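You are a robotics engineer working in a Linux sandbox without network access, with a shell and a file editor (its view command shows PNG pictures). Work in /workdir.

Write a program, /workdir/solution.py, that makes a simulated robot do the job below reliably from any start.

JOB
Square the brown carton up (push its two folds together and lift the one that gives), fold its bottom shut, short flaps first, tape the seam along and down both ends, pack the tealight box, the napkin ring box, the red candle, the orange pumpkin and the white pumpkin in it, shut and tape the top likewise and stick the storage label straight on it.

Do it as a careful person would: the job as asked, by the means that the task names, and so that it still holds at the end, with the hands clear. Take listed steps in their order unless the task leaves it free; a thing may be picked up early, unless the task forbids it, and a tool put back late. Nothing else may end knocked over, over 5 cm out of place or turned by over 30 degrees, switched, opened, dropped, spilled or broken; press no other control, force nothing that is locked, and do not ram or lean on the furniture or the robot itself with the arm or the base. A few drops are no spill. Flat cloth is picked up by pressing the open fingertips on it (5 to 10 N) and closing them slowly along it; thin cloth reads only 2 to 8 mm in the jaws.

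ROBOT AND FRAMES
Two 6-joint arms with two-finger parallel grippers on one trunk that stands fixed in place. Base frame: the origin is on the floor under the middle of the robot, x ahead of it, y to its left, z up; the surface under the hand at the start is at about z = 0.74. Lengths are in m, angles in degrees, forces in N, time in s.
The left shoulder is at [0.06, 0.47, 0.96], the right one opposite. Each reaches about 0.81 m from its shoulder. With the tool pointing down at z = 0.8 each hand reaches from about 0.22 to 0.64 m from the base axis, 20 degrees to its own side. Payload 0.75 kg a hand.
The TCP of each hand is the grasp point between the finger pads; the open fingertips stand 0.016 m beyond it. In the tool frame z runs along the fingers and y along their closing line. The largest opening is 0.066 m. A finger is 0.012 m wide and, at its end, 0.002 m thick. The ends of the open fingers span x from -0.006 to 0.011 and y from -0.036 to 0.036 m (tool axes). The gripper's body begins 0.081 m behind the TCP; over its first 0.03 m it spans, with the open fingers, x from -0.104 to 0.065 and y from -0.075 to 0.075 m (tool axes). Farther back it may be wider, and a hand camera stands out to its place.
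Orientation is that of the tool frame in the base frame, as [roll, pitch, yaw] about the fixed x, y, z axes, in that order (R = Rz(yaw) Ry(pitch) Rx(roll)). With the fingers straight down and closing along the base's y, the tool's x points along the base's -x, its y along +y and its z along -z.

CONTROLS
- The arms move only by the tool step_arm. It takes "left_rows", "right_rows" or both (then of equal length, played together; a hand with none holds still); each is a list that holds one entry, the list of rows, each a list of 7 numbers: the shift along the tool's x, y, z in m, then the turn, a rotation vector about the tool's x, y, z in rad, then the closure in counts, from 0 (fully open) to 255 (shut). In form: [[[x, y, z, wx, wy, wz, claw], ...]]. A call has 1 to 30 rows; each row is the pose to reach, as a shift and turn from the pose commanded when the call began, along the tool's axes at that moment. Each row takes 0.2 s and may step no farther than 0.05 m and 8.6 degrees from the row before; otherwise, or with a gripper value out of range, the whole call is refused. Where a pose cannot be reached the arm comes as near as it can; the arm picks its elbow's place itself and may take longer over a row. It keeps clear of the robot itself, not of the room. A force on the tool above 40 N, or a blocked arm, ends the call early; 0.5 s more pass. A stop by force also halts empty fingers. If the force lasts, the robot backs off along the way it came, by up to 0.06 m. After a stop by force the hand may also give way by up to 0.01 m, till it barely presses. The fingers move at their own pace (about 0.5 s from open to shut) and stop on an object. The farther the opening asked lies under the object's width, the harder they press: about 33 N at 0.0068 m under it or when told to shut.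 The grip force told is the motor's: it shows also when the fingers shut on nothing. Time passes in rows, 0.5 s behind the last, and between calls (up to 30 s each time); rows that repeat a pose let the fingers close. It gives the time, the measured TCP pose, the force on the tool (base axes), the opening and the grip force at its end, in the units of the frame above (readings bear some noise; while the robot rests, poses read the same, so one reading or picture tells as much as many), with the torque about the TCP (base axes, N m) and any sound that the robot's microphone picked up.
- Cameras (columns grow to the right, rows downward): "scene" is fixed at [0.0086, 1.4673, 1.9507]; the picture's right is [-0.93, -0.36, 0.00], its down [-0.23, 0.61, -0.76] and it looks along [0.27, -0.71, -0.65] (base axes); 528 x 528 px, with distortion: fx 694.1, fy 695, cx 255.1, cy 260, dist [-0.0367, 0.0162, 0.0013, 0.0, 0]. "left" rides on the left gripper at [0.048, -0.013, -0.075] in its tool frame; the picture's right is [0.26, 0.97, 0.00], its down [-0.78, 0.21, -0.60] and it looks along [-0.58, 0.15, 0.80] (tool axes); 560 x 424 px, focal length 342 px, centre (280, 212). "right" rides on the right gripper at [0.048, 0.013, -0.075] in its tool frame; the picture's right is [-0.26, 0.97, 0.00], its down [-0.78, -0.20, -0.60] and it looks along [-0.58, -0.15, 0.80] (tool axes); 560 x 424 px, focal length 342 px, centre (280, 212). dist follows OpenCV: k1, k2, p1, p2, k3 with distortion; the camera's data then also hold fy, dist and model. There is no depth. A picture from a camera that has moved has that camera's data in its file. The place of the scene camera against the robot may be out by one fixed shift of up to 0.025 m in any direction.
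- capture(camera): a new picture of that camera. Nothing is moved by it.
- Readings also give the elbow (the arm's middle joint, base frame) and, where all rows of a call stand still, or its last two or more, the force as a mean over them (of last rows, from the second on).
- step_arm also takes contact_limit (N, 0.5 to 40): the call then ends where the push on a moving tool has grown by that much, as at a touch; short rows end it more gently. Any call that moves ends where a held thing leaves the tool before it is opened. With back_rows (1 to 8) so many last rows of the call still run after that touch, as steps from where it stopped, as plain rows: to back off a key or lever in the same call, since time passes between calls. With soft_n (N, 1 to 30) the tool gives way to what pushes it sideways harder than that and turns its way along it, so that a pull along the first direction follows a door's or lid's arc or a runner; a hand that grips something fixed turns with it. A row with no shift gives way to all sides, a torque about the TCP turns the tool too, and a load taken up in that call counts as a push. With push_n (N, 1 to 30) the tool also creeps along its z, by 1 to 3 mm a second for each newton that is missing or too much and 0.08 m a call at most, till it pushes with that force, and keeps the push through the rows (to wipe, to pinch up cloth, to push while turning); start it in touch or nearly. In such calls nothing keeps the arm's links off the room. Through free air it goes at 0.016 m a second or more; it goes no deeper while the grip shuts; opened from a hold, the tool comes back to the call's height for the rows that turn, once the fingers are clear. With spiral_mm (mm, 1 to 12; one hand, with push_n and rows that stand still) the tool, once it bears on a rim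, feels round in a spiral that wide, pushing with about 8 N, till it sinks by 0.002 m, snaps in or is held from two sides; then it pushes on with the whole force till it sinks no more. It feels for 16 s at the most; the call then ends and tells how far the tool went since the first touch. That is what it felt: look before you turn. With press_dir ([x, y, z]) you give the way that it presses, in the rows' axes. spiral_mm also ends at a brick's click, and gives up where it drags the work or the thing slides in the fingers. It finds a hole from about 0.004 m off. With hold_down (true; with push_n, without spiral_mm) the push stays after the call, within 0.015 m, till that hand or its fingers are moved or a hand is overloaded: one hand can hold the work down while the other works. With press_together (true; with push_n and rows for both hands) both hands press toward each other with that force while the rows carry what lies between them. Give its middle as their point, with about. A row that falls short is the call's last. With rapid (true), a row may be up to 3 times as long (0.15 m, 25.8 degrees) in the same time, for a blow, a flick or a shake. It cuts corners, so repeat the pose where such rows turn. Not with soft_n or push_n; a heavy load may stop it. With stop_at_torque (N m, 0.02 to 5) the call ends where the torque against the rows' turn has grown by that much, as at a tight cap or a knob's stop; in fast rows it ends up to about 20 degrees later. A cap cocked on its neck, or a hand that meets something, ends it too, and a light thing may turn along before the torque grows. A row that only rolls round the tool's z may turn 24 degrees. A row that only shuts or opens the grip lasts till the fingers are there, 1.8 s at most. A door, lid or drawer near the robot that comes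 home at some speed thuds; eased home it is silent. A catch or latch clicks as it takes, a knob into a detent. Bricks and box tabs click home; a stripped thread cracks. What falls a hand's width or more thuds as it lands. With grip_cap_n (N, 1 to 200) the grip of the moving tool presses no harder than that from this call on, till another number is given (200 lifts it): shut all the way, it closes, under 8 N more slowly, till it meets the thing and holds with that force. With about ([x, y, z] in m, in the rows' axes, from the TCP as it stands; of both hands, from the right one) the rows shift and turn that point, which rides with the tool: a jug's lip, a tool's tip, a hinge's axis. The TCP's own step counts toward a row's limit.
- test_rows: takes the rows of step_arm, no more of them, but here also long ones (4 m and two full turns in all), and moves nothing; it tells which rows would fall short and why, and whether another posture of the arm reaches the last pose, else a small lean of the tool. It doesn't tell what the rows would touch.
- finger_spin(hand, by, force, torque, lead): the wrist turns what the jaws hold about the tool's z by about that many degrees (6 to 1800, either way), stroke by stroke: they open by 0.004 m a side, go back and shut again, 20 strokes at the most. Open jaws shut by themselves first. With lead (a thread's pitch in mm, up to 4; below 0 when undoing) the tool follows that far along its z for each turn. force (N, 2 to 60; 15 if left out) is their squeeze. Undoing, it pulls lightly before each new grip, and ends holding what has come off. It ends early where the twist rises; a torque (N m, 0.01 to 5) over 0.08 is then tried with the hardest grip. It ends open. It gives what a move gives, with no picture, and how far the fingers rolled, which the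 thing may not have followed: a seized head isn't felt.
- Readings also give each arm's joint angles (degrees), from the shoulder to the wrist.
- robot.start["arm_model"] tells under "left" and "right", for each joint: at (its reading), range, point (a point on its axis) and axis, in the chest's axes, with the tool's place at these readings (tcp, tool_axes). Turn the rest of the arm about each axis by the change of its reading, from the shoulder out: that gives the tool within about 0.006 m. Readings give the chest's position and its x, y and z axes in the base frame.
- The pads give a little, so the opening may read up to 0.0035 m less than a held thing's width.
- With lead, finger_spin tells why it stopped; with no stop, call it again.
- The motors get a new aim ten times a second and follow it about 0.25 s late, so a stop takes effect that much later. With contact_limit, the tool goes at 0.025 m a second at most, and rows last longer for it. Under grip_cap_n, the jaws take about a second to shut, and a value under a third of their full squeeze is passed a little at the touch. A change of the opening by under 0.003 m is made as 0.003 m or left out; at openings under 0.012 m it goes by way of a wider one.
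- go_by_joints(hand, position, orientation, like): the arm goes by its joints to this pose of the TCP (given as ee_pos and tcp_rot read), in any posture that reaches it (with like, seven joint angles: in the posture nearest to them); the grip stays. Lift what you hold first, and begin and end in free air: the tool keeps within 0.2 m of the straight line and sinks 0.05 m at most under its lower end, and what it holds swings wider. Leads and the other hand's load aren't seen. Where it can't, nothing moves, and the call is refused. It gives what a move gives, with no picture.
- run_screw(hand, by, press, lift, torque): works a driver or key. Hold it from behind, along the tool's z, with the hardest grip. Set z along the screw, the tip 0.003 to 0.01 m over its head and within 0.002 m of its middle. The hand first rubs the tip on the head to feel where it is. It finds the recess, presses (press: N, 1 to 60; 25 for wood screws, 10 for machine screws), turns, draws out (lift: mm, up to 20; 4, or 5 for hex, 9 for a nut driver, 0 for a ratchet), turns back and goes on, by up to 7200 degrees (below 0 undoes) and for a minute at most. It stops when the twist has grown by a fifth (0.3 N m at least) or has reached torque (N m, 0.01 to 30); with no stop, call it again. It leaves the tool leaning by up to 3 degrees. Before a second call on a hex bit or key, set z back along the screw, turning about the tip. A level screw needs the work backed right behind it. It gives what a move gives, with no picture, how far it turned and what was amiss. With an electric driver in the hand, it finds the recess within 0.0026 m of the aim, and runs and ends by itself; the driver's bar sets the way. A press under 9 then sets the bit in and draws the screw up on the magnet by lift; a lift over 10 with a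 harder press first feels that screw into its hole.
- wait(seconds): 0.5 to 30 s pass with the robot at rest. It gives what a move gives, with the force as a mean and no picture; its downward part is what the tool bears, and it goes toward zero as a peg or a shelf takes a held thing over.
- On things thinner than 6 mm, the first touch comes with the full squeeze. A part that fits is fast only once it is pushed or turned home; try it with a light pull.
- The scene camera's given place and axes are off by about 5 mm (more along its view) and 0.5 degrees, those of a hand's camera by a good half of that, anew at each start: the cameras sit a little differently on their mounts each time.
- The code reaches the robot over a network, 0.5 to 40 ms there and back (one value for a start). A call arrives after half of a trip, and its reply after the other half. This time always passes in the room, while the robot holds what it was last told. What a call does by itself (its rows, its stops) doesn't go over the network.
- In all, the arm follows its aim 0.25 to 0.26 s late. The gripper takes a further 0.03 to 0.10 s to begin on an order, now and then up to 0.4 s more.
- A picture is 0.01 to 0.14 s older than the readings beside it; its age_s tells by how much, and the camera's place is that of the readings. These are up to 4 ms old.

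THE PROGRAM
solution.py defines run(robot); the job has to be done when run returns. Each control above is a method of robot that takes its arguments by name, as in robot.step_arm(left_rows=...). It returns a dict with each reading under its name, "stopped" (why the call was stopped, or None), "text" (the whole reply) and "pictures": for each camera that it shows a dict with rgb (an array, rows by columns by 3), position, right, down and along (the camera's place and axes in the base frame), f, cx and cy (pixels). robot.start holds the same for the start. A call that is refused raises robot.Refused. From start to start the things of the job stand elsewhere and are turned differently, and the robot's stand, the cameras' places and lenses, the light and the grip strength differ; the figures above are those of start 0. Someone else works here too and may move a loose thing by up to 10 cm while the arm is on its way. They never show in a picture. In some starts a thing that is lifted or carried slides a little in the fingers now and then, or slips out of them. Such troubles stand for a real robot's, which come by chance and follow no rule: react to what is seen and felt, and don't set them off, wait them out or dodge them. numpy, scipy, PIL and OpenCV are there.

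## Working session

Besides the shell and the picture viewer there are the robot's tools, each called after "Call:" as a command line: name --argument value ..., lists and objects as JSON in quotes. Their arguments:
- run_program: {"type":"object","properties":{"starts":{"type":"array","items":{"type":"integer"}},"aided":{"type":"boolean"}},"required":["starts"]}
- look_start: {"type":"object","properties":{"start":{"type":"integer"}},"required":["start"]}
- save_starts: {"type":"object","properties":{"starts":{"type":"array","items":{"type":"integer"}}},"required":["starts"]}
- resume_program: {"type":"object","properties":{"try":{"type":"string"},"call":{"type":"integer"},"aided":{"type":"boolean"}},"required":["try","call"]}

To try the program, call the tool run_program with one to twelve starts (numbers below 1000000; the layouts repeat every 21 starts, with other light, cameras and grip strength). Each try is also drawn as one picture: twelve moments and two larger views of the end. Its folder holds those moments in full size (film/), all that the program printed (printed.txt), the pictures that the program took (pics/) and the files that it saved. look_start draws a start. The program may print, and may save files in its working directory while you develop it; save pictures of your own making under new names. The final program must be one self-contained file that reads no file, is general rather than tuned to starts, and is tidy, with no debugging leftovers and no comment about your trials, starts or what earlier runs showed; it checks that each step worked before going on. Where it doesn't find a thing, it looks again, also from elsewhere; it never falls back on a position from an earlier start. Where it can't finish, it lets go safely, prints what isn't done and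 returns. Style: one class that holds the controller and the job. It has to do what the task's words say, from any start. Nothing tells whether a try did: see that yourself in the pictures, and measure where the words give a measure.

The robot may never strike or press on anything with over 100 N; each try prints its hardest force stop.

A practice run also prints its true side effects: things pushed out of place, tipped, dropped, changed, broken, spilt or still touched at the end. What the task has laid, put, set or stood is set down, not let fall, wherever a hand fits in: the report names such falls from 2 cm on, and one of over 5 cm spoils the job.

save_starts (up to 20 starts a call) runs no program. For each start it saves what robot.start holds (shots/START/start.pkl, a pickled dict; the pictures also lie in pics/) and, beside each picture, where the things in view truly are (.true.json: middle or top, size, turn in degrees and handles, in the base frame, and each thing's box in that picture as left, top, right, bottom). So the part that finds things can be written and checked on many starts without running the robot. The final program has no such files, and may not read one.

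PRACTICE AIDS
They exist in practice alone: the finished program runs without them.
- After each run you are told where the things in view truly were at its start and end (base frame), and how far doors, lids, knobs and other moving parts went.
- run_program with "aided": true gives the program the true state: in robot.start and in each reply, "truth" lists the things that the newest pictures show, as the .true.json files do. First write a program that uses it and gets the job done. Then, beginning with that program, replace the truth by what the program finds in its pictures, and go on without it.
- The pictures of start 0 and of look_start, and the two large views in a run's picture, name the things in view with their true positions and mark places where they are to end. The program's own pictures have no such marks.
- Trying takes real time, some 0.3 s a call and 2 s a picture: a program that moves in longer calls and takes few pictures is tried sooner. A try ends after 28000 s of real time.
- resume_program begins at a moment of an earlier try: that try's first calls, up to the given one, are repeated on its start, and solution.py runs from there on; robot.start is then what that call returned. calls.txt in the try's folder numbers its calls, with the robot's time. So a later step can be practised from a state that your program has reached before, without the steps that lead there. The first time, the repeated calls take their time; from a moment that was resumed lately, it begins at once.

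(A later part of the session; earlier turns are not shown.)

```bash
cd /workdir && cat src/50_tape.py && cat dev/x_t2.py
```

```text
    # ---------------------------------------------------------------- taping

    @staticmethod
    def gun_lift(place, grip, last, swivel, first):
        """Tool poses that take the gun off the table, rolled on edge first so that its weight cannot twist it in the pads."""
        edge = pose([ROLLER[0], -0.04, -0.029])
        rolled = [place @ edge @ pose(rotation=turn(Z, yaw) @ turn(X, roll)) @ inverse(edge) @ grip
                  for yaw, roll in np.linspace((0, first), (swivel, last), 4)]
        return [*rolled, pose(0.16 * Z) @ rolled[-1]]

    def at_roller(self, y, z, lean, swivel=0):
        """Pose of the right hand from which the gun hangs with its roller at a place in the plane of the seam."""
        rotation = turn(Z, swivel) @ turn(X, -lean) @ np.column_stack([-Z, -Y, -X])
        return self.carton.frame @ at_tip([0, y, z], rotation, ROLLER) @ inverse(self.arms["right"].grip)

    def hang_gun(self, grip):
        """Note how the gun sits in the right hand."""
        arm = self.arms["right"]
        arm.grip, arm.load, arm.point = grip, (GUN_MASS, apply(grip, GUN_MIDDLE)), apply(grip, ROLLER)

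    def fetch_gun(self):
        """Take the gun by its handle, with a finger slid up against the roll so that the roll backs the grip."""
        arm = self.arms["right"]

        def lift(*turns):
            return self.gun_lift(place, GUN_GRIP, *turns)[1:]

        def take(last, swivel, first):
            grip = self.things[GUN] @ pose(rotation=turn(X, first)) @ GUN_GRIP
            short, beyond = (pose(far * self.things[GUN][:3, 0]) @ grip for far in (-0.011, 0.007))
            return [short @ pose(-0.07 * Z), short, beyond, *self.gun_lift(self.things[GUN], GUN_GRIP, last, swivel, first)[1:]]

        arm.claw, arm.point = OPEN, TIP * Z
        plan = self.come_to("right", GUN, lambda: self.begin("right", take, GUN_TURNS, self.room(GUN)))
        self.move(0.06, exact=True, right=plan.path[1])
        self.claw(3, 200, right=closure(0.027))
        self.move(0.03, right=plan.path[2])
        place = self.things[GUN]
        if self.gun_place is None:
            self.gun_place = place
        self.grasp("right", GUN, 200)
        self.hang_gun(inverse(GUN_GRIP))
        turns = [turns for turns in GUN_TURNS if turns[2] == plan.option[2]]
        self.move(0.06, 30, right=self.plan("right", lift, turns, self.room("table"), arm.width, onward=True).path)
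        self.report_gun()

    def return_gun(self):
        arm = self.arms["right"]

        def lay(*turns):
            return self.gun_lift(pose(0.001 * Z) @ self.gun_place, inverse(arm.grip), *turns)[::-1]

        path = self.begin("right", lay, GUN_TURNS, self.room("table"), arm.width).path
        self.move(0.08, exact=True, right=blend(*path[:2], 0.9))
        self.report_gun()
        self.move(0.04, 30, right=path[1:])
        self.release("right", 0.03)
        self.move(0.05, right=self.shifted("right", -0.008 * self.gun_place[:3, 0]))
        arm.claw = OPEN
        self.move(right=self.goal("right") @ pose(-0.07 * Z))
        self.gun_place = None

    def measure_gun(self):
        """Show the gun to the left camera, to learn just how it hangs in the right hand; tell whether it hangs well."""
        self.rest("right")
        tool, grip = self.tool("right"), self.arms["right"].grip
        views = [self.view_of("left", apply(tool @ grip, 0.1 * X), bearing, 15, 0.33) for bearing in (-25, 15)]
        fits = []
        for twist in (0, 12, -12, 24, 36, 48, 60):
            fits.append(self.fit_thing(GUN, views, tool @ pose(rotation=turn(Y, -twist)) @ grip, (0.006, 0.002, 0.005, 0.03, 0.07, 0.02)))
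            frame, quality = max(fits, key=lambda fit: fit[1])
            if quality > GOOD_FIT:
                break
        self.report_gun(frame, quality, views)
        if quality > 0.15:
            self.hang_gun(inverse(self.tool("right")) @ frame)
        return quality > 0.25 and np.less(gap(frame @ GUN_GRIP, tool), (0.015, 10)).all()

    def ready_gun(self):
        """Have the gun hang well in the right hand, putting it down and taking it anew if it does not."""
        for _ in range(3):
            if not self.arms["right"].holds:
                self.fetch_gun()
            if self.measure_gun():
                return
            self.return_gun()
        raise Unfinished("the tape gun does not hang as it should")

    def tape_seam(self):
        """Lay the tape up one end, along the seam and down the other end, while the left hand holds the flaps shut."""
        self.ready_gun()
        self.see_carton(("left", "left"), skew=0.5, flaps=(5, 1, 5, 1))
        box = self.carton.frame
        over, beside = TOP + ROLLER_RADIUS, END + ROLLER_RADIUS

        def roll(lean):
            return [self.at_roller(*station) for station in (
                (-beside - 0.05, 0.08, 0), (-beside, 0.005, -15), (-beside, over, 0), (0, over, 0), (0.112, over, 0), (0.112, over, lean),
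                (beside + 0.008, over + 0.003, lean), (beside, 0.005, lean))]

        def bear(x, y, bearing, lean):
            return [box @ at_tip([x, y, TOP + z], turn(Z, bearing) @ turn(Y, lean) @ aim(-Z, -Y)) for z in (0.072 if x == 0 else 0.03, 0.005)]

        def hold(path):
            self.move(exact=True, left=path[0])
            self.move(0.03, left=path[1])
            self.press(left=-10 * Z)
            self.st("hold")
            if abs(self.tip("left")[2] - box[2, 3] - TOP - 0.004) > 0.008:
                raise Unfinished("the flaps do not close under the left hand")

        plan = self.begin("right", roll, [(lean,) for lean in range(80, 35, -5)], self.room("carton", "table"), 0.022)
        lean, = plan.option
        self.arms["left"].claw, self.arms["left"].point = OPEN, TIP * Z
        hold(self.begin("left", bear, [(0, 0.06, 90, lean) for lean in (40, 30, 50)]).path)
        self.lay_tape((-beside, 0.005), (-beside, TOP - 0.005), -15, WALL_PRESS * Y)
        self.move(0.01, pushes={"right": 1.5 * box[:3, 1]}, right=self.at_roller(-beside + 0.002, TOP + 0.002, -15))
        self.report_gun(tag="corner")
        self.lay_tape((-0.114, over), (-0.01, over), 0, -TOP_PRESS * Z)
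        swept = sum([self.arm_solids("right", q) for q in self.follow("right", self.arms["right"].goal, plan.path[3:])[::3]], [])
        self.move(0.06, pushes={"left": 0 * Z}, left=self.shifted("left", 0.025 * Z))
        self.arms["left"].claw = closure(0.03)
        hold(self.plan("left", bear, list(itertools.product([0.06], (0.05, 0.08), (45, 30, 15), (50, 60))), swept, 0.03, onward=True).path)
        self.lay_tape((-0.01, over), (0.112, over), 0, -TOP_PRESS * Z)
        self.mark("top")
        self.move(0.05, 30, pushes={"right": -3 * Z}, right=plan.path[-3])
        self.report_gun(tag="leant")
        self.move(0.03, pushes={"right": 0 * Z}, right=plan.path[-2])
        self.report_gun(tag="out")
        self.lay_tape((beside, TOP - 0.003), (beside, 0.005), lean, -WALL_PRESS * Y, drag=0.5)
        self.move(0.04, 20, pushes={"right": -2.5 * box[:3, 1]}, right=self.at_roller(beside, 0.005, 38))
        self.report_gun(tag="cut")
        self.move(0.04, pushes={"right": 0 * Z}, right=self.at_roller(beside + 0.04, 0.025, 38))
        self.report_gun()
        self.move(0.06, pushes={"left": 0 * Z}, left=self.shifted("left", 0.05 * Z))
        self.carton.upper[:], self.taped = 90, True
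        self.draw_in_gun()
        self.report_gun()

    def check_tape(self):
        """See that the flaps stay shut and that the tape runs along the seam and down both ends."""
        views = self.see_carton(skew=0.5, flaps=(4, 0, 4, 0))
        self.taped = False

    def draw_in_gun(self):
        """Tuck the gun in with wrist and elbow, where there is room for that, so that the shoulder can raise it."""
        arm = self.arms["right"]
        if not self.stalls("right", arm.goal):
            return
        self.rest("left")
        bearing, reach, _, *wrist = np.degrees(arm.goal)

        def tucked(bearing, reach, bend):
            return np.radians([bearing, reach, bend, 85, -102, np.clip(reach + bend - 258, -168, -120)])

        def strain(choice):
            q = tucked(choice[0], reach, choice[1])
            return (max(weight_torques("right", q, arm.load)[1], MOST_LIFT - 0.3) + (abs(choice[0] - bearing) + choice[1]) / 1000
                    + 50 * max(0, 0.02 - self.margin("right", q, self.room(), arm.width)))

        free, bend = min(itertools.product(np.linspace(bearing, 0, 10), range(20, 90, 4)), key=strain)
        self.say("tuck", bearing, reach, free, bend, strain((free, bend)))
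        self.swing(right=[np.radians([bearing, reach, 20, *wrist]), tucked(bearing, reach, 20), tucked(free, reach, 20),
                          tucked(free, reach, bend), tucked(free, 15, bend + 45)])

    def roller_miss(self, most):
        """How far the roller is from where it is meant to be, in the carton's axes."""
        miss = (self.tip("right") - apply(self.goal("right"), self.arms["right"].point)) @ self.carton.frame[:3, :3]
        if np.linalg.norm(miss) > most:
            raise Unfinished("the roller runs off its way")
        return miss

    def set_roller(self, place, lean, way):
        """Set the roller lightly on a place; where the gun hangs straight, the touch teaches just where it is in the hand."""
        arm, axes = self.arms["right"], self.carton.frame[:3, :3]
        if arm.push.any():
            self.move(0.05, pushes={"right": 0 * Z}, right=[self.shifted("right", -0.005 * unit(arm.push))] * 2)
        self.move(0.05, exact=True, right=self.at_roller(*(place - 0.012 * way[1:]), lean))
        self.move(0.02, pushes={"right": (2 - 1.7 * way[2]) * axes @ way}, right=[self.at_roller(*place, lean)] * 3)
        self.report_gun(tag="set")
        if lean <= 0:
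            tool, beyond = self.tool("right"), self.roller_miss(0.02) @ way
            self.hang_gun(inverse(tool) @ pose((0.001 - beyond) * axes @ way) @ tool @ arm.grip)

    def lay_tape(self, start, end, lean, push, drag=0.0):
        """Roll the tape on along a stretch, and again a little harder unless it was heard coming off the roll all the way."""
        for harder in (1, 1.25):
            self.heard = ""
            if gap(self.goal("right"), self.at_roller(*start, lean))[0] > 0.002:
                self.set_roller(start, lean, unit(push))
            if self.roll_along(start, end, lean, harder * push, drag) < 0.032:
                return

    def roll_along(self, start, end, lean, push, drag):
        """Roll from one place to another, pulling as hard as the roller drags; gives the longest stretch without a sound of tape."""
        way, length = unit([0, *np.subtract(end, start)]), np.linalg.norm(np.subtract(end, start))
        rips = [0, length]
        for far in [*np.arange(0, length, 0.006), *[length] * 3]:
            self.move(0.04, pushes={"right": self.carton.frame[:3, :3] @ (push + drag * way)},
                      right=[self.at_roller(*(start + far * way[1:]), lean)] * 2)
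            self.report_gun(tag=round(drag, 1))
            ahead = self.roller_miss(0.025) @ way
            drag = np.clip(drag - 100 * ahead, 0, 3)
            if "rip" in self.heard:
                rips.append(far + ahead)
            self.heard = ""
            if far + ahead > length - 0.0015:
                break
        self.say("rips", (np.sort(rips) * 1e3).round())
        return np.diff(np.sort(rips)).max()
over, beside = TOP + ROLLER_RADIUS, END + ROLLER_RADIUS
arm=J.arms['right']; A=J.carton.frame[:3,:3]
J.hang_gun(arm.grip@pose(-.003*Y))
J.heard=''
J.move(.05,30,pushes={'right':0*Z},right=[J.at_roller(.114,over+.008,0)]*2); J.report_gun(tag='up')
J.move(.05,30,right=[J.at_roller(beside+.012,over+.008,20),J.at_roller(beside+.012,over,60)]); J.report_gun(tag='out')
def tap(z,L,clear,rows,F):
    J.heard=''; J.move(.05,30,pushes={'right':0*Z},right=[J.at_roller(beside+clear,z,L)]*2); J.report_gun(tag='  off')
    J.move(clear/rows/.199,pushes={'right':-F*A[:,1]},right=J.at_roller(beside,z,L)); J.report_gun(tag=f'{L} {clear} {rows} {F}')
    J.move(.1,pushes={'right':0*Z},right=[J.at_roller(beside+clear,z,L)])
for z,p in zip((.052,.033,.014,.033,.052,.033,.014,.033),((60,.012,3,3.7),(60,.012,1,3.7),(60,.025,1,3.7),(60,.012,1,2),(60,.012,1,5),(70,.012,3,3.7),(70,.012,1,3.7),(70,.025,1,3.7))): tap(z,*p)
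```

```bash
cd /workdir && cat src/00_head.py src/10_ctrl.py
```

```text
"""Erect, tape, pack, close and label a carton with two arms."""
import itertools
import re
from types import SimpleNamespace

import cv2
import numpy as np
from scipy import ndimage, optimize
from scipy.spatial.transform import Rotation

HANDS = ("left", "right")
SIDE = {"left": -1.0, "right": 1.0}
OTHER = {"left": "right", "right": "left"}
TABLE = 0.74
X, Y, Z = np.eye(3)

# The arms: links, joint ranges and how their soft servos trail a command.
SHOULDER = {"left": np.array([0.06, 0.47, 0.96]), "right": np.array([0.06, -0.47, 0.96])}
UPPER_ARM = np.array([0.0595, 0.0, 0.3])
FOREARM = 0.3
WRIST_TO_TCP = 0.1997
TIP = 0.016
JOINT_RANGE = np.radians([[-175, 175], [-104, 70], [2, 178], [-175, 175], [-105, 126], [-175, 175]])
STIFFNESS = np.array([43.0, 265.0, 227.0, 78.0, 37.0, 10.4])
SAG_PER_NM = np.radians([0.0, 0.149, 0.156, 0.65, 0.3, 2.8])
FRICTION = np.radians([0.1, 0.116, 0.42, 0.12, 0.19, 0.2])
FRICTION_PER_NM = np.radians([0.0, 0.093, 0.0, 0.0, 0.0, 0.0])
SWEEP = np.array([1.0, 1.0, 1.0, 0.3, 0.3, 0.1])
MOST_LAG = 0.047
MOST_LIFT = 11.2
ROW_TIME = 0.2
OPEN, SHUT = 0, 255

# The hand behind its fingers, as blocks in the tool frame: rail, two cameras and wrist.
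HAND_BLOCKS = [((-0.02, -0.077, -0.095), (0.02, 0.077, -0.07)), ((0.02, -0.03, -0.1), (0.065, 0.03, -0.07)),
               ((-0.115, -0.03, -0.135), (-0.02, 0.03, -0.088)), ((-0.04, -0.04, -0.23), (0.04, 0.04, -0.095))]

# The carton: from its middle to the long and short walls and to their creases; its flaps and card.
HALF = (0.087, 0.122)
CREASE = (0.056, 0.052)
FLAP = 0.0855
CARD = 0.004
FLOOR = 0.008
TOP, END = CREASE[0] + CARD / 2, HALF[1] + CARD / 2

# The folds of the flat carton, from the middle of its lower long wall, and the spots of the hands that bear on them.
FOLD = {"left": 0.12, "right": -0.29}
FOLD_TIP = {"left": np.array([-0.005, 0.0, TIP]), "right": np.array([0.002, -0.012, TIP])}
FOLD_JAWS = {"left": 0.066, "right": 0.024}
FINGER_BACK = np.array([0.002, 0.015, TIP - 0.03])

# Where the carton best stands, and the farthest places, about its foot, to which the work takes the wrists.
WORK_PLACE = np.array([0.38, -0.02])
FAR_WRISTS = [("left", (0, 0.03, 0.3)), ("right", (0, -0.35, 0.2)), ("right", (-0.2, 0.29, 0.3))]

# Shares of a model's edges that are found in the pictures when it fits well, and at the least.
GOOD_FIT, FAIR_FIT = 0.4, 0.35

# Joint angles (degrees) at which a hand rests, without and with the gun, and from which it looks over the table.
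REST, GUN_REST = (10, -15, 105, 0, 90, 10), (42, -9, 106, 77, -30, -75)
SURVEY = [(20, 5, 95, 0, 95, 20), (0, 15, 100, 65, 75, 20), (25, 30, 50, 50, 70, 105), (45, 10, 65, 10, 85, 140),
          (45, 10, 90, -25, 115, -35), (30, 25, 60, -35, 100, -55), (50, 15, 80, -55, 55, -100),
          (35, -10, 120, -50, 75, -80), (35, -15, 105, 5, 105, -10)]

TRIES = 4


class Unfinished(Exception):
    """A step of the job could not be done."""


def closure(width):
    """The gripper's counts for an opening."""
    return 255 * (1 - width / 0.066)


def unit(v):
    v = np.asarray(v, float)
    return v / np.linalg.norm(v, axis=-1, keepdims=True)


def turn(axis, degrees):
    """Rotation matrix about an axis."""
    return cv2.Rodrigues(np.asarray(axis, float) * np.radians(degrees))[0]


def pose(position=(0, 0, 0), rotation=None):
    out = np.eye(4)
    out[:3, 3] = position
    if rotation is not None:
        out[:3, :3] = rotation
    return out


def inverse(frame):
    return pose(-frame[:3, :3].T @ frame[:3, 3], frame[:3, :3].T)


def apply(frame, points):
    return np.asarray(points, float) @ frame[:3, :3].T + frame[:3, 3]


def rotvec(rotation):
    return Rotation.from_matrix(rotation).as_rotvec()


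def blend(a, b, share):
    """The pose a share of the way from a to b."""
    swing = cv2.Rodrigues(rotvec(a[:3, :3].T @ b[:3, :3]) * share)[0]
    return pose(a[:3, 3] + share * (b[:3, 3] - a[:3, 3]), a[:3, :3] @ swing)


def gap(a, b):
    """Distance (m) and angle (degrees) between two poses."""
    return (np.linalg.norm(a[:3, 3] - b[:3, 3]),
            np.degrees(np.linalg.norm(rotvec(a[:3, :3].T @ b[:3, :3]))))


def aim(along, jaws):
    """Tool rotation with the fingers along one direction and closing as nearly as can be along another."""
    z = unit(along)
    x = unit(np.cross(jaws, z))
    return np.column_stack([x, np.cross(z, x), z])


def at_tip(point, rotation, tip=TIP * Z):
    """Tool pose that puts the middle between the fingertips, or another spot of the tool, at a point."""
    return pose(np.asarray(point, float) - rotation @ tip, rotation)


def arm_chain(hand, q):
    """Points and axes of the six joints, and the tool's pose."""
    s, deg = SIDE[hand], np.degrees(q)
    r1 = turn(Z, s * deg[0])
    r2 = r1 @ turn(Y, deg[1])
    r3 = r2 @ turn(Y, deg[2])
    r4 = r3 @ turn(Z, s * deg[3])
    r5 = r4 @ turn(Y, deg[4])
    shoulder = SHOULDER[hand]
    elbow = shoulder + r2 @ UPPER_ARM
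    wrist = elbow + FOREARM * r3[:, 2]
    points = np.array([shoulder, shoulder, elbow, wrist, wrist, wrist])
    axes = np.array([s * Z, r1[:, 1], r1[:, 1], s * r3[:, 2], r4[:, 1], s * r5[:, 2]])
    return points, axes, pose(wrist + WRIST_TO_TCP * r5[:, 2], r5 @ turn(Z, s * deg[5]))


def arm_postures(hand, tool):
    """The two sets of joint angles that give a tool pose, and how far inside its reach the wrist is."""
    s = SIDE[hand]
    w = tool[:3, 3] - WRIST_TO_TCP * tool[:3, 2] - SHOULDER[hand]
    upper, crook = np.linalg.norm(UPPER_ARM), np.arctan2(UPPER_ARM[0], UPPER_ARM[2])
    bend = np.arccos(np.clip((w @ w - upper ** 2 - FOREARM ** 2) / (2 * upper * FOREARM), -1, 1))
    q1 = np.arctan2(w[1], w[0])
    q2 = (np.arctan2(np.hypot(w[0], w[1]), w[2]) - crook
          - np.arctan2(FOREARM * np.sin(bend), upper + FOREARM * np.cos(bend)))
    q3 = bend + crook
    rest = (turn(Z, np.degrees(q1)) @ turn(Y, np.degrees(q2 + q3))).T @ tool[:3, :3]
    postures = []
    for flip in (1, -1):
        q4 = np.arctan2(flip * rest[1, 2], flip * rest[0, 2])
        q5 = flip * np.arccos(np.clip(rest[2, 2], -1, 1))
        roll = (turn(Z, np.degrees(q4)) @ turn(Y, np.degrees(q5))).T @ rest
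        postures.append(np.array([s * q1, q2, q3, s * q4, q5, s * np.arctan2(roll[1, 0], roll[0, 0])]))
    return postures, upper + FOREARM - np.linalg.norm(w)


def nearest_posture(hand, tool, near):
    postures, spare = arm_postures(hand, tool)
    return min(postures, key=lambda q: np.abs(q - near).sum()), spare


def in_range(q, margin=0.0):
    return bool((q > JOINT_RANGE[:, 0] + margin).all() and (q < JOINT_RANGE[:, 1] - margin).all())


def stages(route, pace):
    """Postures in even steps along a route of postures, without its first."""
    steps = []
    for start, end in zip(route, route[1:]):
        change = np.abs(end - start)
        count = max(change.sum() / 0.33, change @ [0.6, 0.6, 0.4, 0.15, 0.2, 0.0] / 0.08) / pace
        steps += list(np.linspace(start, end, int(count) + 2)[1:])
    return steps


def levers(hand, q, point):
    """How a point of the tool moves with each joint."""
    points, axes, tool = arm_chain(hand, q)
    return np.cross(axes, apply(tool, point) - points)


def weight_torques(hand, q, load=None):
    """Torque of the links' weight, and of a load (mass, place in the tool frame), at each joint."""
    points, axes, tool = arm_chain(hand, q)
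    masses = [(0.79, points[1] + 0.69 * (points[2] - points[1]), 2),
              (0.73, points[2] + 0.625 * (points[3] - points[2]), 3),
              (0.75, apply(tool, [-0.008, 0.0, -0.105]), 6)]
    if load is not None:
        masses.append((load[0], apply(tool, load[1]), 6))
    torques = np.zeros(6)
    for mass, place, joints in masses:
        lever = place - points[:joints]
        torques[:joints] += 9.81 * mass * (axes[:joints, 1] * lever[:, 0] - axes[:joints, 0] * lever[:, 1])
    return torques


def camera_mount(hand):
    """Nominal pose of a hand's camera in its tool frame."""
    s = SIDE[hand]
    return pose([0.048, 0.0136 * s, -0.0748], aim([-0.5768, -0.1525 * s, 0.8025], [-0.7757, -0.2057 * s, -0.5966]))


def small_motion(shift, swing):
    return pose(shift, cv2.Rodrigues(np.asarray(swing, float))[0])


def robust_step(misses, x, width):
    """One step of a fit of values x, each expected within about one of zero, that discounts misses beyond a width."""
    miss = misses(x)
    slope = np.column_stack([(misses(x + 1e-3 * e) - miss) / 1e-3 for e in np.eye(len(x))])
    weight = 0.5 / (1 + (miss / width) ** 2) ** 2 / width ** 2
    doubt = np.linalg.inv(slope.T @ (slope * weight[:, None]) + np.eye(len(x)))
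    return x - doubt @ (slope.T @ (weight * miss) + x), doubt


def project(view, points):
    """Pixels at which points show in a view, and their depths."""
    local = apply(inverse(view.frame), points)
    depth = local[..., 2]
    flat = local[..., :2] / np.maximum(depth, 1e-3)[..., None]
    return flat * view.f + view.centre, depth


def sight(view, pixels):
    """Unit rays through pixels, in the camera's axes."""
    flat = (np.asarray(pixels, float) - view.centre) / view.f
    return unit(np.concatenate([flat, np.ones_like(flat[..., :1])], axis=-1))


def on_level(view, pixels, height):
    """Where the rays through pixels meet a level plane."""
    rays = sight(view, pixels) @ view.frame[:3, :3].T
    return view.frame[:3, 3] + rays * ((height - view.frame[2, 3]) / rays[..., 2:])


def block_points(low, high, step=0.008):
    """Points all over the faces of an upright block."""
    grid = np.stack(np.meshgrid(*[np.linspace(a, b, int(np.ceil((b - a) / step)) + 1) for a, b in zip(low, high)]), -1)
    grid = grid.reshape(-1, 3)
    return grid[(np.isclose(grid, low) | np.isclose(grid, high)).any(1)]


def block(frame, low, high):
    """A solid: the frame at its middle and its half sizes."""
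    low, high = np.asarray(low, float), np.asarray(high, float)
    return frame @ pose((low + high) / 2), (high - low) / 2


def clearance(points, solids, enough=0.05):
    """Least distance from points to solids, up to what is enough; below zero where a point lies inside one.

    A solid with only two half sizes is an upright cylinder.
    """
    least = enough
    low, high = points.min(0), points.max(0)
    for frame, half in solids:
        if np.linalg.norm(np.clip(frame[:3, 3], low, high) - frame[:3, 3]) > np.linalg.norm(half) + max(least, 0):
            continue
        local = (points - frame[:3, 3]) @ frame[:3, :3]
        if len(half) == 2:
            local = np.column_stack([np.hypot(local[:, 0], local[:, 1]), local[:, 2]])
        beyond = np.abs(local) - half
        beyond = beyond[(beyond < least).all(1)]
        if len(beyond):
            least = min(least, (np.linalg.norm(np.maximum(beyond, 0), axis=1) + np.minimum(beyond.max(1), 0)).min())
    return least


def finger_points(width):
    """Points on the two tapering fingers, in the tool frame."""
    back, across, outer, side = np.reshape(np.meshgrid(np.arange(0, 0.088, 0.007), (-1, 0, 1), (0, 1), (-1, 1)), (4, -1))
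    wide, thick = np.interp(back, [0, 0.056], [0.006, 0.027]), np.interp(back, [0, 0.056], [0.003, 0.025])
    return np.column_stack([0.002 + across * wide, side * (width / 2 + outer * thick), TIP - back])


HAND_POINTS = np.vstack([block_points(low, high, 0.016) for low, high in HAND_BLOCKS])


def carton_at(frame, skew=0.0, upper=(0, 0, 0, 0), lower=(0, 0, 0, 0)):
    """A state of the carton: y runs along its seam, z toward its upper flaps, and sides count from +x round z."""
    return SimpleNamespace(frame=frame, skew=skew, upper=np.array(upper, float), lower=np.array(lower, float))


def lying_carton(floor, opening):
    """The carton lying on a long wall, whose middle is floor, and opened by so many degrees."""
    middle = CARD * Z + turn(X, 90 - opening) @ Z * (HALF[0] - CARD / 2)
    return carton_at(floor @ pose(middle, turn(Y, -90)), opening - 90)


def wall_frame(carton, side):
    """Frame in the middle of a wall, with x out of it."""
    inner = turn(Z, 90 * side + carton.skew * (1 - side % 2)) @ X * (HALF[side % 2] - CARD / 2)
    return carton.frame @ pose(inner, turn(Z, 90 * side + carton.skew * (side % 2))) @ pose(X * CARD / 2)


def flap_frame(carton, side, angle, end=1):
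    """Frame on a flap's crease, with z along the flap and x out of its outer face."""
    return wall_frame(carton, side) @ pose(rotation=turn(X, 90 - 90 * end)) @ pose(CREASE[side % 2] * Z, turn(Y, -angle))


def carton_solids(carton):
    """The four walls, four upper and four lower flaps."""
    sizes = [np.array([CARD / 2, HALF[1 - side % 2] - CARD / 2, CREASE[side % 2]]) for side in range(4)]
    solids = [(wall_frame(carton, side), size) for side, size in enumerate(sizes)]
    for end, angles in ((1, carton.upper), (-1, carton.lower)):
        solids += [(flap_frame(carton, side, angle, end) @ pose(Z * FLAP / 2), np.array([CARD / 2, sizes[side][1] - 0.002, FLAP / 2]))
                   for side, angle in enumerate(angles)]
    return solids


def hidden(eye, points, solids):
    """Which points are hidden from an eye by solids."""
    out = np.zeros(len(points), bool)
    for frame, half in solids:
        start, way = apply(inverse(frame), eye), (points - eye) @ frame[:3, :3] + 1e-12
        shares = np.sort([(half - 0.0003 - start) / way, (0.0003 - half - start) / way], axis=0)
        out |= np.maximum(shares[0].max(1), 0) < np.minimum(shares[1].min(1), 1)
    return out


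def along_lines(vertices, lines, step):
    """Spots at even steps along lines between vertices: the line of each, and its share of the way."""
    counts = np.round(np.linalg.norm(vertices[lines[:, 0]] - vertices[lines[:, 1]], axis=1) / step).astype(int)
    return np.repeat(lines, counts, axis=0), np.concatenate([(np.arange(count) + 0.5) / count for count in counts])[:, None]


def corners(low, high):
    return np.array(list(itertools.product(*zip(low, high))))


def lathe(profile, middle=(0, 0)):
    """Points on a round body, given by radii and heights."""
    return np.array([(middle[0] + radius * np.cos(a), middle[1] + radius * np.sin(a), height)
                     for radius, height in profile for a in np.arange(24) * np.pi / 12])


BLOCK_EDGES = np.array([(k, k | bit) for k in range(8) for bit in (1, 2, 4) if not k & bit])

# Colours against the table's, in logs: red over green, blue over green, and green from darkest to lightest.
COLOURS = {"wood": [(0.02, -0.04, -1.2, 0.4), (-0.07, 0.1, -1.2, 0.5), (0.1, -0.13, -1.2, -0.1), (0.18, -0.13, -1.5, -0.4),
                    (-0.15, 0.17, 0.0, 0.5), (-0.12, 0.27, 0.1, 0.6)],
           "other": [(0.2, 0.2, -1.0, 0.1), (-0.28, 0.43, -3.0, -0.4), (-0.05, 0.28, -3.0, -1.0)],
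           "green": [(-0.95, 0.08, -0.6, 0.3), (-0.7, 0.15, -1.2, 0.5), (-0.5, 0.0, -1.8, -0.3)],
           "blue": [(-0.62, 0.86, -1.2, 0.3), (-0.48, 0.7, -0.5, 0.5), (-0.36, 0.7, -1.8, -0.7)],
           "red": [(0.95, 0.25, -2.0, -0.3), (0.7, 0.15, -2.0, -0.9), (0.5, 0.39, -1.5, 0.0)],
           "orange": [(0.45, -0.55, -1.3, 0.4), (0.16, -0.52, -0.8, 0.4), (0.3, -0.27, -0.4, 0.6), (0.18, 0.0, 0.1, 0.7)],
< truncated lines 357-368 >
...5, 0.014))),
                (("red",), lathe([(0.037, 0.024)], (0.137, 0.027))),
                (("red", "orange"), lathe([(0.0535, -0.024), (0.0535, 0.024)], (0.137, 0.027)))]}
REST_HEIGHT = {"tealight box": 0.018, "napkin ring box": 0.02, "red candle": 0.019, "orange pumpkin": 0.019,
               "white pumpkin": 0.019, LABEL: 0.075, GUN: 0.029}
ITEMS = ("tealight box", "napkin ring box", "red candle", "orange pumpkin", "white pumpkin")
SEARCH = 50
DROOP = 12
ROUND = ("red candle", "orange pumpkin", "white pumpkin")
ROLLER, ROLLER_RADIUS = np.array([0.2405, -0.035, 0.0]), 0.012
GUN_GRIP = pose([0.0655, 0, 0.012], aim(-Z, -Y))
GUN_MASS, GUN_MIDDLE = 0.5, (0.128, 0.01, 0)
GUN_TURNS = list(itertools.product((68, 60), (0, -15, -30, 15, -45, 35, -70, 60, -100), (0, 3, 5, 7, 9, 11)))

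# The roller's press on an end wall, where more would pry the gun from the pads, and on the top.
WALL_PRESS, TOP_PRESS = 3.7, 7.0

# Between which openings the jaws hold a thing.
HELD_WIDTH, ITEM_WIDTH = {GUN: (0.017, 0.027), LABEL: (-0.002, 0.004)}, (0.034, 0.06)

# How well a thing's colours have to match its shape, at the least.
LEAST_MATCH = {GUN: 0.9, LABEL: 0.15, "white pumpkin": 0.25}


def thing_solids(name, frame):
    """Solids round a loose thing."""
    solids = []
    for _, points in SHAPES[name]:
        middle, half = block(frame, points.min(0), points.max(0))
        solids.append((middle, half if len(points) == 8 else half[1:]))
    if name == GUN:
        solids[1] = block(frame, [0.17, -0.03, -0.028], [0.225, 0.02, 0.025])
        solids.append((frame @ pose([0.236, -0.026, 0]), np.array([0.021, 0.028])))
    return solids


class CartonPacker:
    """Drives the two arms through the job."""

    def __init__(self, robot):
        self.robot = robot
        self.dice = np.random.default_rng(0)
        self.things = {}
        self.fixtures = [block(np.eye(4), [-0.3, -0.62, 0], [0.15, 0.62, 0.85])]
        self.fixtures += [(pose(shoulder - 0.06 * Z), np.array([0.09, 0.11])) for shoulder in SHOULDER.values()]
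        self.heard = ""
        self.carton = None
        self.gun_place = None
        self.taped = False
        self.troubled = False
        self.table_edge = 0.2
        self.arms = {}
        for hand in HANDS:
            q = np.radians(np.delete(robot.start[f"{hand}_joint angles"], 2))
            self.arms[hand] = SimpleNamespace(
                read=q, goal=q, asked=q, sent=None, lean=np.zeros(6), trim=np.zeros(6), claw=OPEN, load=None,
                push=np.zeros(3), point=TIP * Z, holds=None, grip=None, wood=None,
                offsets=np.zeros(6), base=np.eye(4), mount=camera_mount(hand), width=0.066, force=np.zeros(3))
        self.note(robot.start)

    # ---------------------------------------------------------------- the controller

    def note(self, reply):
        """Take over the readings of a reply."""
        self.reply = reply
        self.heard += " ".join(line for line in reply["text"].splitlines() if line.startswith("heard"))
        for hand, arm in self.arms.items():
            rotation = Rotation.from_euler("xyz", reply[f"{hand}_tcp_rot"], degrees=True).as_matrix()
            told = np.radians(np.delete(reply[f"{hand}_joint angles"], 2))
            fine = nearest_posture(hand, pose(reply[f"{hand}_ee_pos"], rotation), told)[0]
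            arm.read = fine if np.abs(fine - told).max() < 0.004 else told
            arm.width = reply[f"{hand}_width"]
            arm.force = np.array(reply[f"{hand}_force"])
        return reply

    def tool_at(self, hand, q):
        """True pose of the tool at these joint readings."""
        arm = self.arms[hand]
        return arm.base @ arm_chain(hand, q + arm.offsets)[2]

    def tool(self, hand):
        return self.tool_at(hand, self.arms[hand].read)

    def goal(self, hand):
        return self.tool_at(hand, self.arms[hand].goal)

    def postures(self, hand, tool, margin=0.03):
        """Joint readings at which the tool truly has a pose."""
        arm = self.arms[hand]
        postures, spare = arm_postures(hand, inverse(arm.base) @ tool)
        return [q - arm.offsets for q in postures if spare > margin / 5 and in_range(q - arm.offsets, margin)]

    def posture(self, hand, tool, near, margin=0.01):
        """Joint readings, close to given ones, at which the tool has a pose.

        The tool may lean a little aside: where the wrist is nearly straight, so that the forearm need not spin round,
        and where the shoulder cannot raise the arm.
        """
        arm = self.arms[hand]
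        wanted, last = inverse(arm.base) @ tool, near + arm.offsets
        q, spare = nearest_posture(hand, wanted, last)
        free = np.ones(6)
        play = np.arcsin(min(1, np.interp(abs(q[4]), [0.2, 0.42], [0.15, 0]) / (abs(q[4]) + 1e-6)))
        if play:
            q, free[3] = q + np.clip((last - q)[3], -play, play) * np.array([0, 0, 0, 1, 0, -1]), 0
        if q[1] < last[1] and self.stalls(hand, near):
            q[1], free[1] = last[1], 0
        for _ in range(0 if free.all() else 5):
            _, axes, now = arm_chain(hand, q)
            miss = np.r_[apply(wanted, arm.point) - apply(now, arm.point), 0.01 * rotvec(wanted[:3, :3] @ now[:3, :3].T)]
            q += np.linalg.lstsq(np.hstack([levers(hand, q, arm.point), 0.01 * axes]).T * free, miss, rcond=None)[0]
        if spare < margin / 5 or not in_range(q - arm.offsets, margin):
            raise Unfinished(f"the {hand} hand cannot reach {np.round(tool[:3, 3], 3)}")
        return q - arm.offsets

    def stalls(self, hand, q):
        """Whether an arm and its load are stretched too far out for the shoulder to raise them."""
        return self.arms[hand].load is not None and weight_torques(hand, q, self.arms[hand].load)[1] > MOST_LIFT

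    def command(self, hand, q):
        """The pose to ask for so that the soft joints, with their sag and friction, arrive at q."""
        arm = self.arms[hand]
        arm.lean = np.clip(arm.lean + (q - arm.goal) / np.radians(0.08), -1, 1)
        arm.goal = q
        torques = weight_torques(hand, q, arm.load)
        lead = (FRICTION + FRICTION_PER_NM * np.abs(torques)) * arm.lean - SAG_PER_NM * torques
        strain = levers(hand, q, arm.point) @ arm.push / STIFFNESS
        lead += strain / max(1, np.linalg.norm(strain @ levers(hand, q, TIP * Z)) / MOST_LAG)
        arm.asked = q + lead + arm.trim
        return arm_chain(hand, arm.asked)[2]

    def jump(self, hand, q):
        """Go to a posture by an absolute command, which also pins down what the robot was last told."""
        arm = self.arms[hand]
        asked = self.command(hand, q)
        self.note(self.robot.go_by_joints(
            hand=hand, position=asked[:3, 3].tolist(), like=np.degrees(np.insert(q, 2, 0)).tolist(),
            orientation=Rotation.from_matrix(asked[:3, :3]).as_euler("xyz", degrees=True).tolist()))
        arm.sent = asked

    def play(self, tracks, pushes=None, jolts=2, **options):
        """Run joint tracks (hand -> postures, one a row) together.

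        pushes gives the forces that hands are to exert by the last row, and from then on.
        jolts is how often the move is taken up again after a stop by force at a hand that pushes on purpose.
        """
        count = max(len(track) for track in tracks.values())
        ramps = {hand: np.linspace(arm.push, (pushes or {}).get(hand, arm.push), count + 1)[1:] for hand, arm in self.arms.items()}
        steps = {hand: np.pad(tracks.get(hand, [arm.goal]), ((0, count), (0, 0)), "edge")[:count] for hand, arm in self.arms.items()}
        for first in range(0, count, 30):
            rows = {f"{hand}_rows": [self.rows(hand, steps[hand][first:first + 30], ramps[hand][first:])] for hand in tracks}
            reply = self.note(self.robot.step_arm(**rows, rapid=True, **options))
            if reply["stopped"] or "out of reach" in reply["text"]:
                self.relax()
                jolt = re.search(r"row (\d+) \((left|right) hand\): the force", reply["stopped"] or "")
                if not (jolts and jolt and ramps[jolt[2]].any()):
                    raise Unfinished(f"a move fell short: {reply['stopped'] or 'out of reach'}")
                row = first + int(jolt[1]) - 1
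                self.play({hand: np.linspace(arm.goal, steps[hand][row], 5) for hand, arm in self.arms.items()},
                          {hand: ramps[hand][row] * (0.8 if hand == jolt[2] else 1) for hand in HANDS}, jolts - 1)
                return self.play({hand: steps[hand][row:] for hand in tracks}, pushes, jolts - 1, **options)

    def rows(self, hand, track, pushes):
        """The rows that lead a hand along a track while it exerts these forces."""
        arm, rows = self.arms[hand], []
        origin = inverse(arm.sent)
        for q, arm.push in zip(track, pushes):
            arm.sent = self.command(hand, q)
            step = origin @ arm.sent
            rows.append([*step[:3, 3].tolist(), *rotvec(step[:3, :3]).tolist(), arm.claw])
        return rows

    def relax(self):
        """Let both hands stay where they are, without pushing."""
        for hand, arm in self.arms.items():
            arm.goal, arm.lean, arm.push = arm.read, np.zeros(6), np.zeros(3)
            self.jump(hand, arm.read)

    def track(self, starts, paths, speed, spin, margin=0.01):
        """Joint tracks that lead the tools from postures along straight lines through poses, in step with each other."""
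        last = {hand: self.tool_at(hand, q) for hand, q in starts.items()}
        tracks = {hand: [q] for hand, q in starts.items()}
        for k in range(max(len(path) for path in paths.values())):
            ends = {hand: path[min(k, len(path) - 1)] for hand, path in paths.items()}
            time = max(np.max(np.divide(gap(last[hand], end), (speed, spin))) for hand, end in ends.items())
            done, shares = 0, list(np.linspace(1, 0, int(time / ROW_TIME - 1e-6) + 1, endpoint=False))
            while shares:
                row = {hand: self.posture(hand, blend(last[hand], end, shares[-1]), tracks[hand][-1], margin)
                       for hand, end in ends.items()}
                if all(np.abs(q - tracks[hand][-1]).max() < 0.28 for hand, q in row.items()):
                    done = shares.pop()
                    for hand, q in row.items():
                        tracks[hand].append(q)
                elif shares[-1] - done > 1e-4:
                    shares.append((shares[-1] + done) / 2)
                else:
                    raise Unfinished("a wrist cannot follow its way")
            last = ends
        return {hand: track[1:] for hand, track in tracks.items()}

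    def move(self, speed=0.15, spin=50, exact=False, pushes=None, **paths):
        """Move hands through true tool poses, as in move(left=pose, right=[pose, pose])."""
        paths = {hand: [path] if isinstance(path, np.ndarray) else list(path) for hand, path in paths.items()}
        self.play(self.track({hand: self.arms[hand].goal for hand in paths}, paths, speed, spin), pushes)
        if exact:
            self.settle(*paths)

    def swing(self, **routes):
        """Move hands through free air by turning their joints evenly from posture to posture."""
        tracks = {}
        for hand, route in routes.items():
            arm = self.arms[hand]
            arm.trim, arm.push = np.zeros(6), np.zeros(3)
            tracks[hand] = stages([arm.goal, *route], 0.5 if arm.holds else 1.0)
        self.play(tracks)

    def settle(self, *hands, tolerance=0.0015):
        """In free air, trim the command till the tools are where they are meant to be."""
        for _ in range(3):
            off = [hand for hand in hands
                   if gap(self.tool(hand), self.goal(hand))[0] > tolerance and not self.stalls(hand, self.arms[hand].goal)]
            if not off:
                return
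            for hand in off:
                arm = self.arms[hand]
                error = arm.goal - arm.read
                arm.trim = arm.trim + np.clip(error, -0.03, 0.03) * np.where(error * arm.lean > 0, 0.9, 0.3)
                arm.lean = np.clip(arm.lean + error / np.radians(0.15), -1, 1)
            self.play({hand: [self.arms[hand].goal] for hand in off})

    def claw(self, rows=3, cap=None, **closures):
        """Set grippers, as in claw(left=SHUT)."""
        for hand, closure in closures.items():
            self.arms[hand].claw = float(closure)
        options = {} if cap is None else {"grip_cap_n": cap}
        self.play({hand: [self.arms[hand].goal] * rows for hand in closures}, **options)

    def press(self, rows=3, **forces):
        """Change the forces that hands exert where they are, as in press(left=-5 * Z)."""
        self.play({hand: [self.arms[hand].goal] * rows for hand in forces}, forces)

    def feel(self, way, most, *hands):
        """Move hands along a way in small steps, till each is held back by what it touches."""
        for _ in range(int(most / 0.003)):
            self.move(**{hand: self.shifted(hand, 0.003 * way) for hand in hands})
            hands = [hand for hand in hands if (self.goal(hand) - self.tool(hand))[:3, 3] @ way < 0.0035]
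            if not hands:
                return
        raise Unfinished(f"the {hands[0]} hand touches nothing")

    def felt(self, hand):
        """Force on a hand's working point, from how far its joints are pushed off their command."""
        arm = self.arms[hand]
        torques = weight_torques(hand, arm.read, arm.load)
        doubt = FRICTION + FRICTION_PER_NM * np.abs(torques)
        off = (arm.read - arm.asked - SAG_PER_NM * torques) / doubt
        give = levers(hand, arm.read, arm.point) / (STIFFNESS * doubt)[:, None]
        return np.linalg.solve(give.T @ give + np.eye(3) / 15 ** 2, give.T @ off)

    def arm_solids(self, hand, q=None):
        """Blocks round an arm, its hand and what it holds."""
        arm = self.arms[hand]
        joints, _, tool = arm_chain(hand, (arm.read if q is None else q) + arm.offsets)
        links = [block(pose(a, aim(b - a, np.cross(Z, joints[3] - joints[0]))), [-0.035, -0.035, -0.03], [0.035, 0.035, 0.32])
                 for a, b in (joints[1:3], joints[2:4])]
        fingers = [block(tool, [0.002 - wide, -arm.width / 2 - wide, TIP - far], [0.002 + wide, arm.width / 2 + wide, TIP - near])
                   for near, far, wide in ((0, 0.02, 0.01), (0.02, 0.04, 0.018), (0.04, 0.086, 0.026))]
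        return links + fingers + [block(tool, *ends) for ends in HAND_BLOCKS] + (
            thing_solids(arm.holds, tool @ arm.grip) if arm.holds else [])

    def shifted(self, hand, shift):
        return pose(shift) @ self.goal(hand)

    def pause(self, seconds):
        self.note(self.robot.wait(seconds=seconds))

    def tip(self, hand):
        """Where a hand's working point is."""
        return apply(self.tool(hand), self.arms[hand].point)
```

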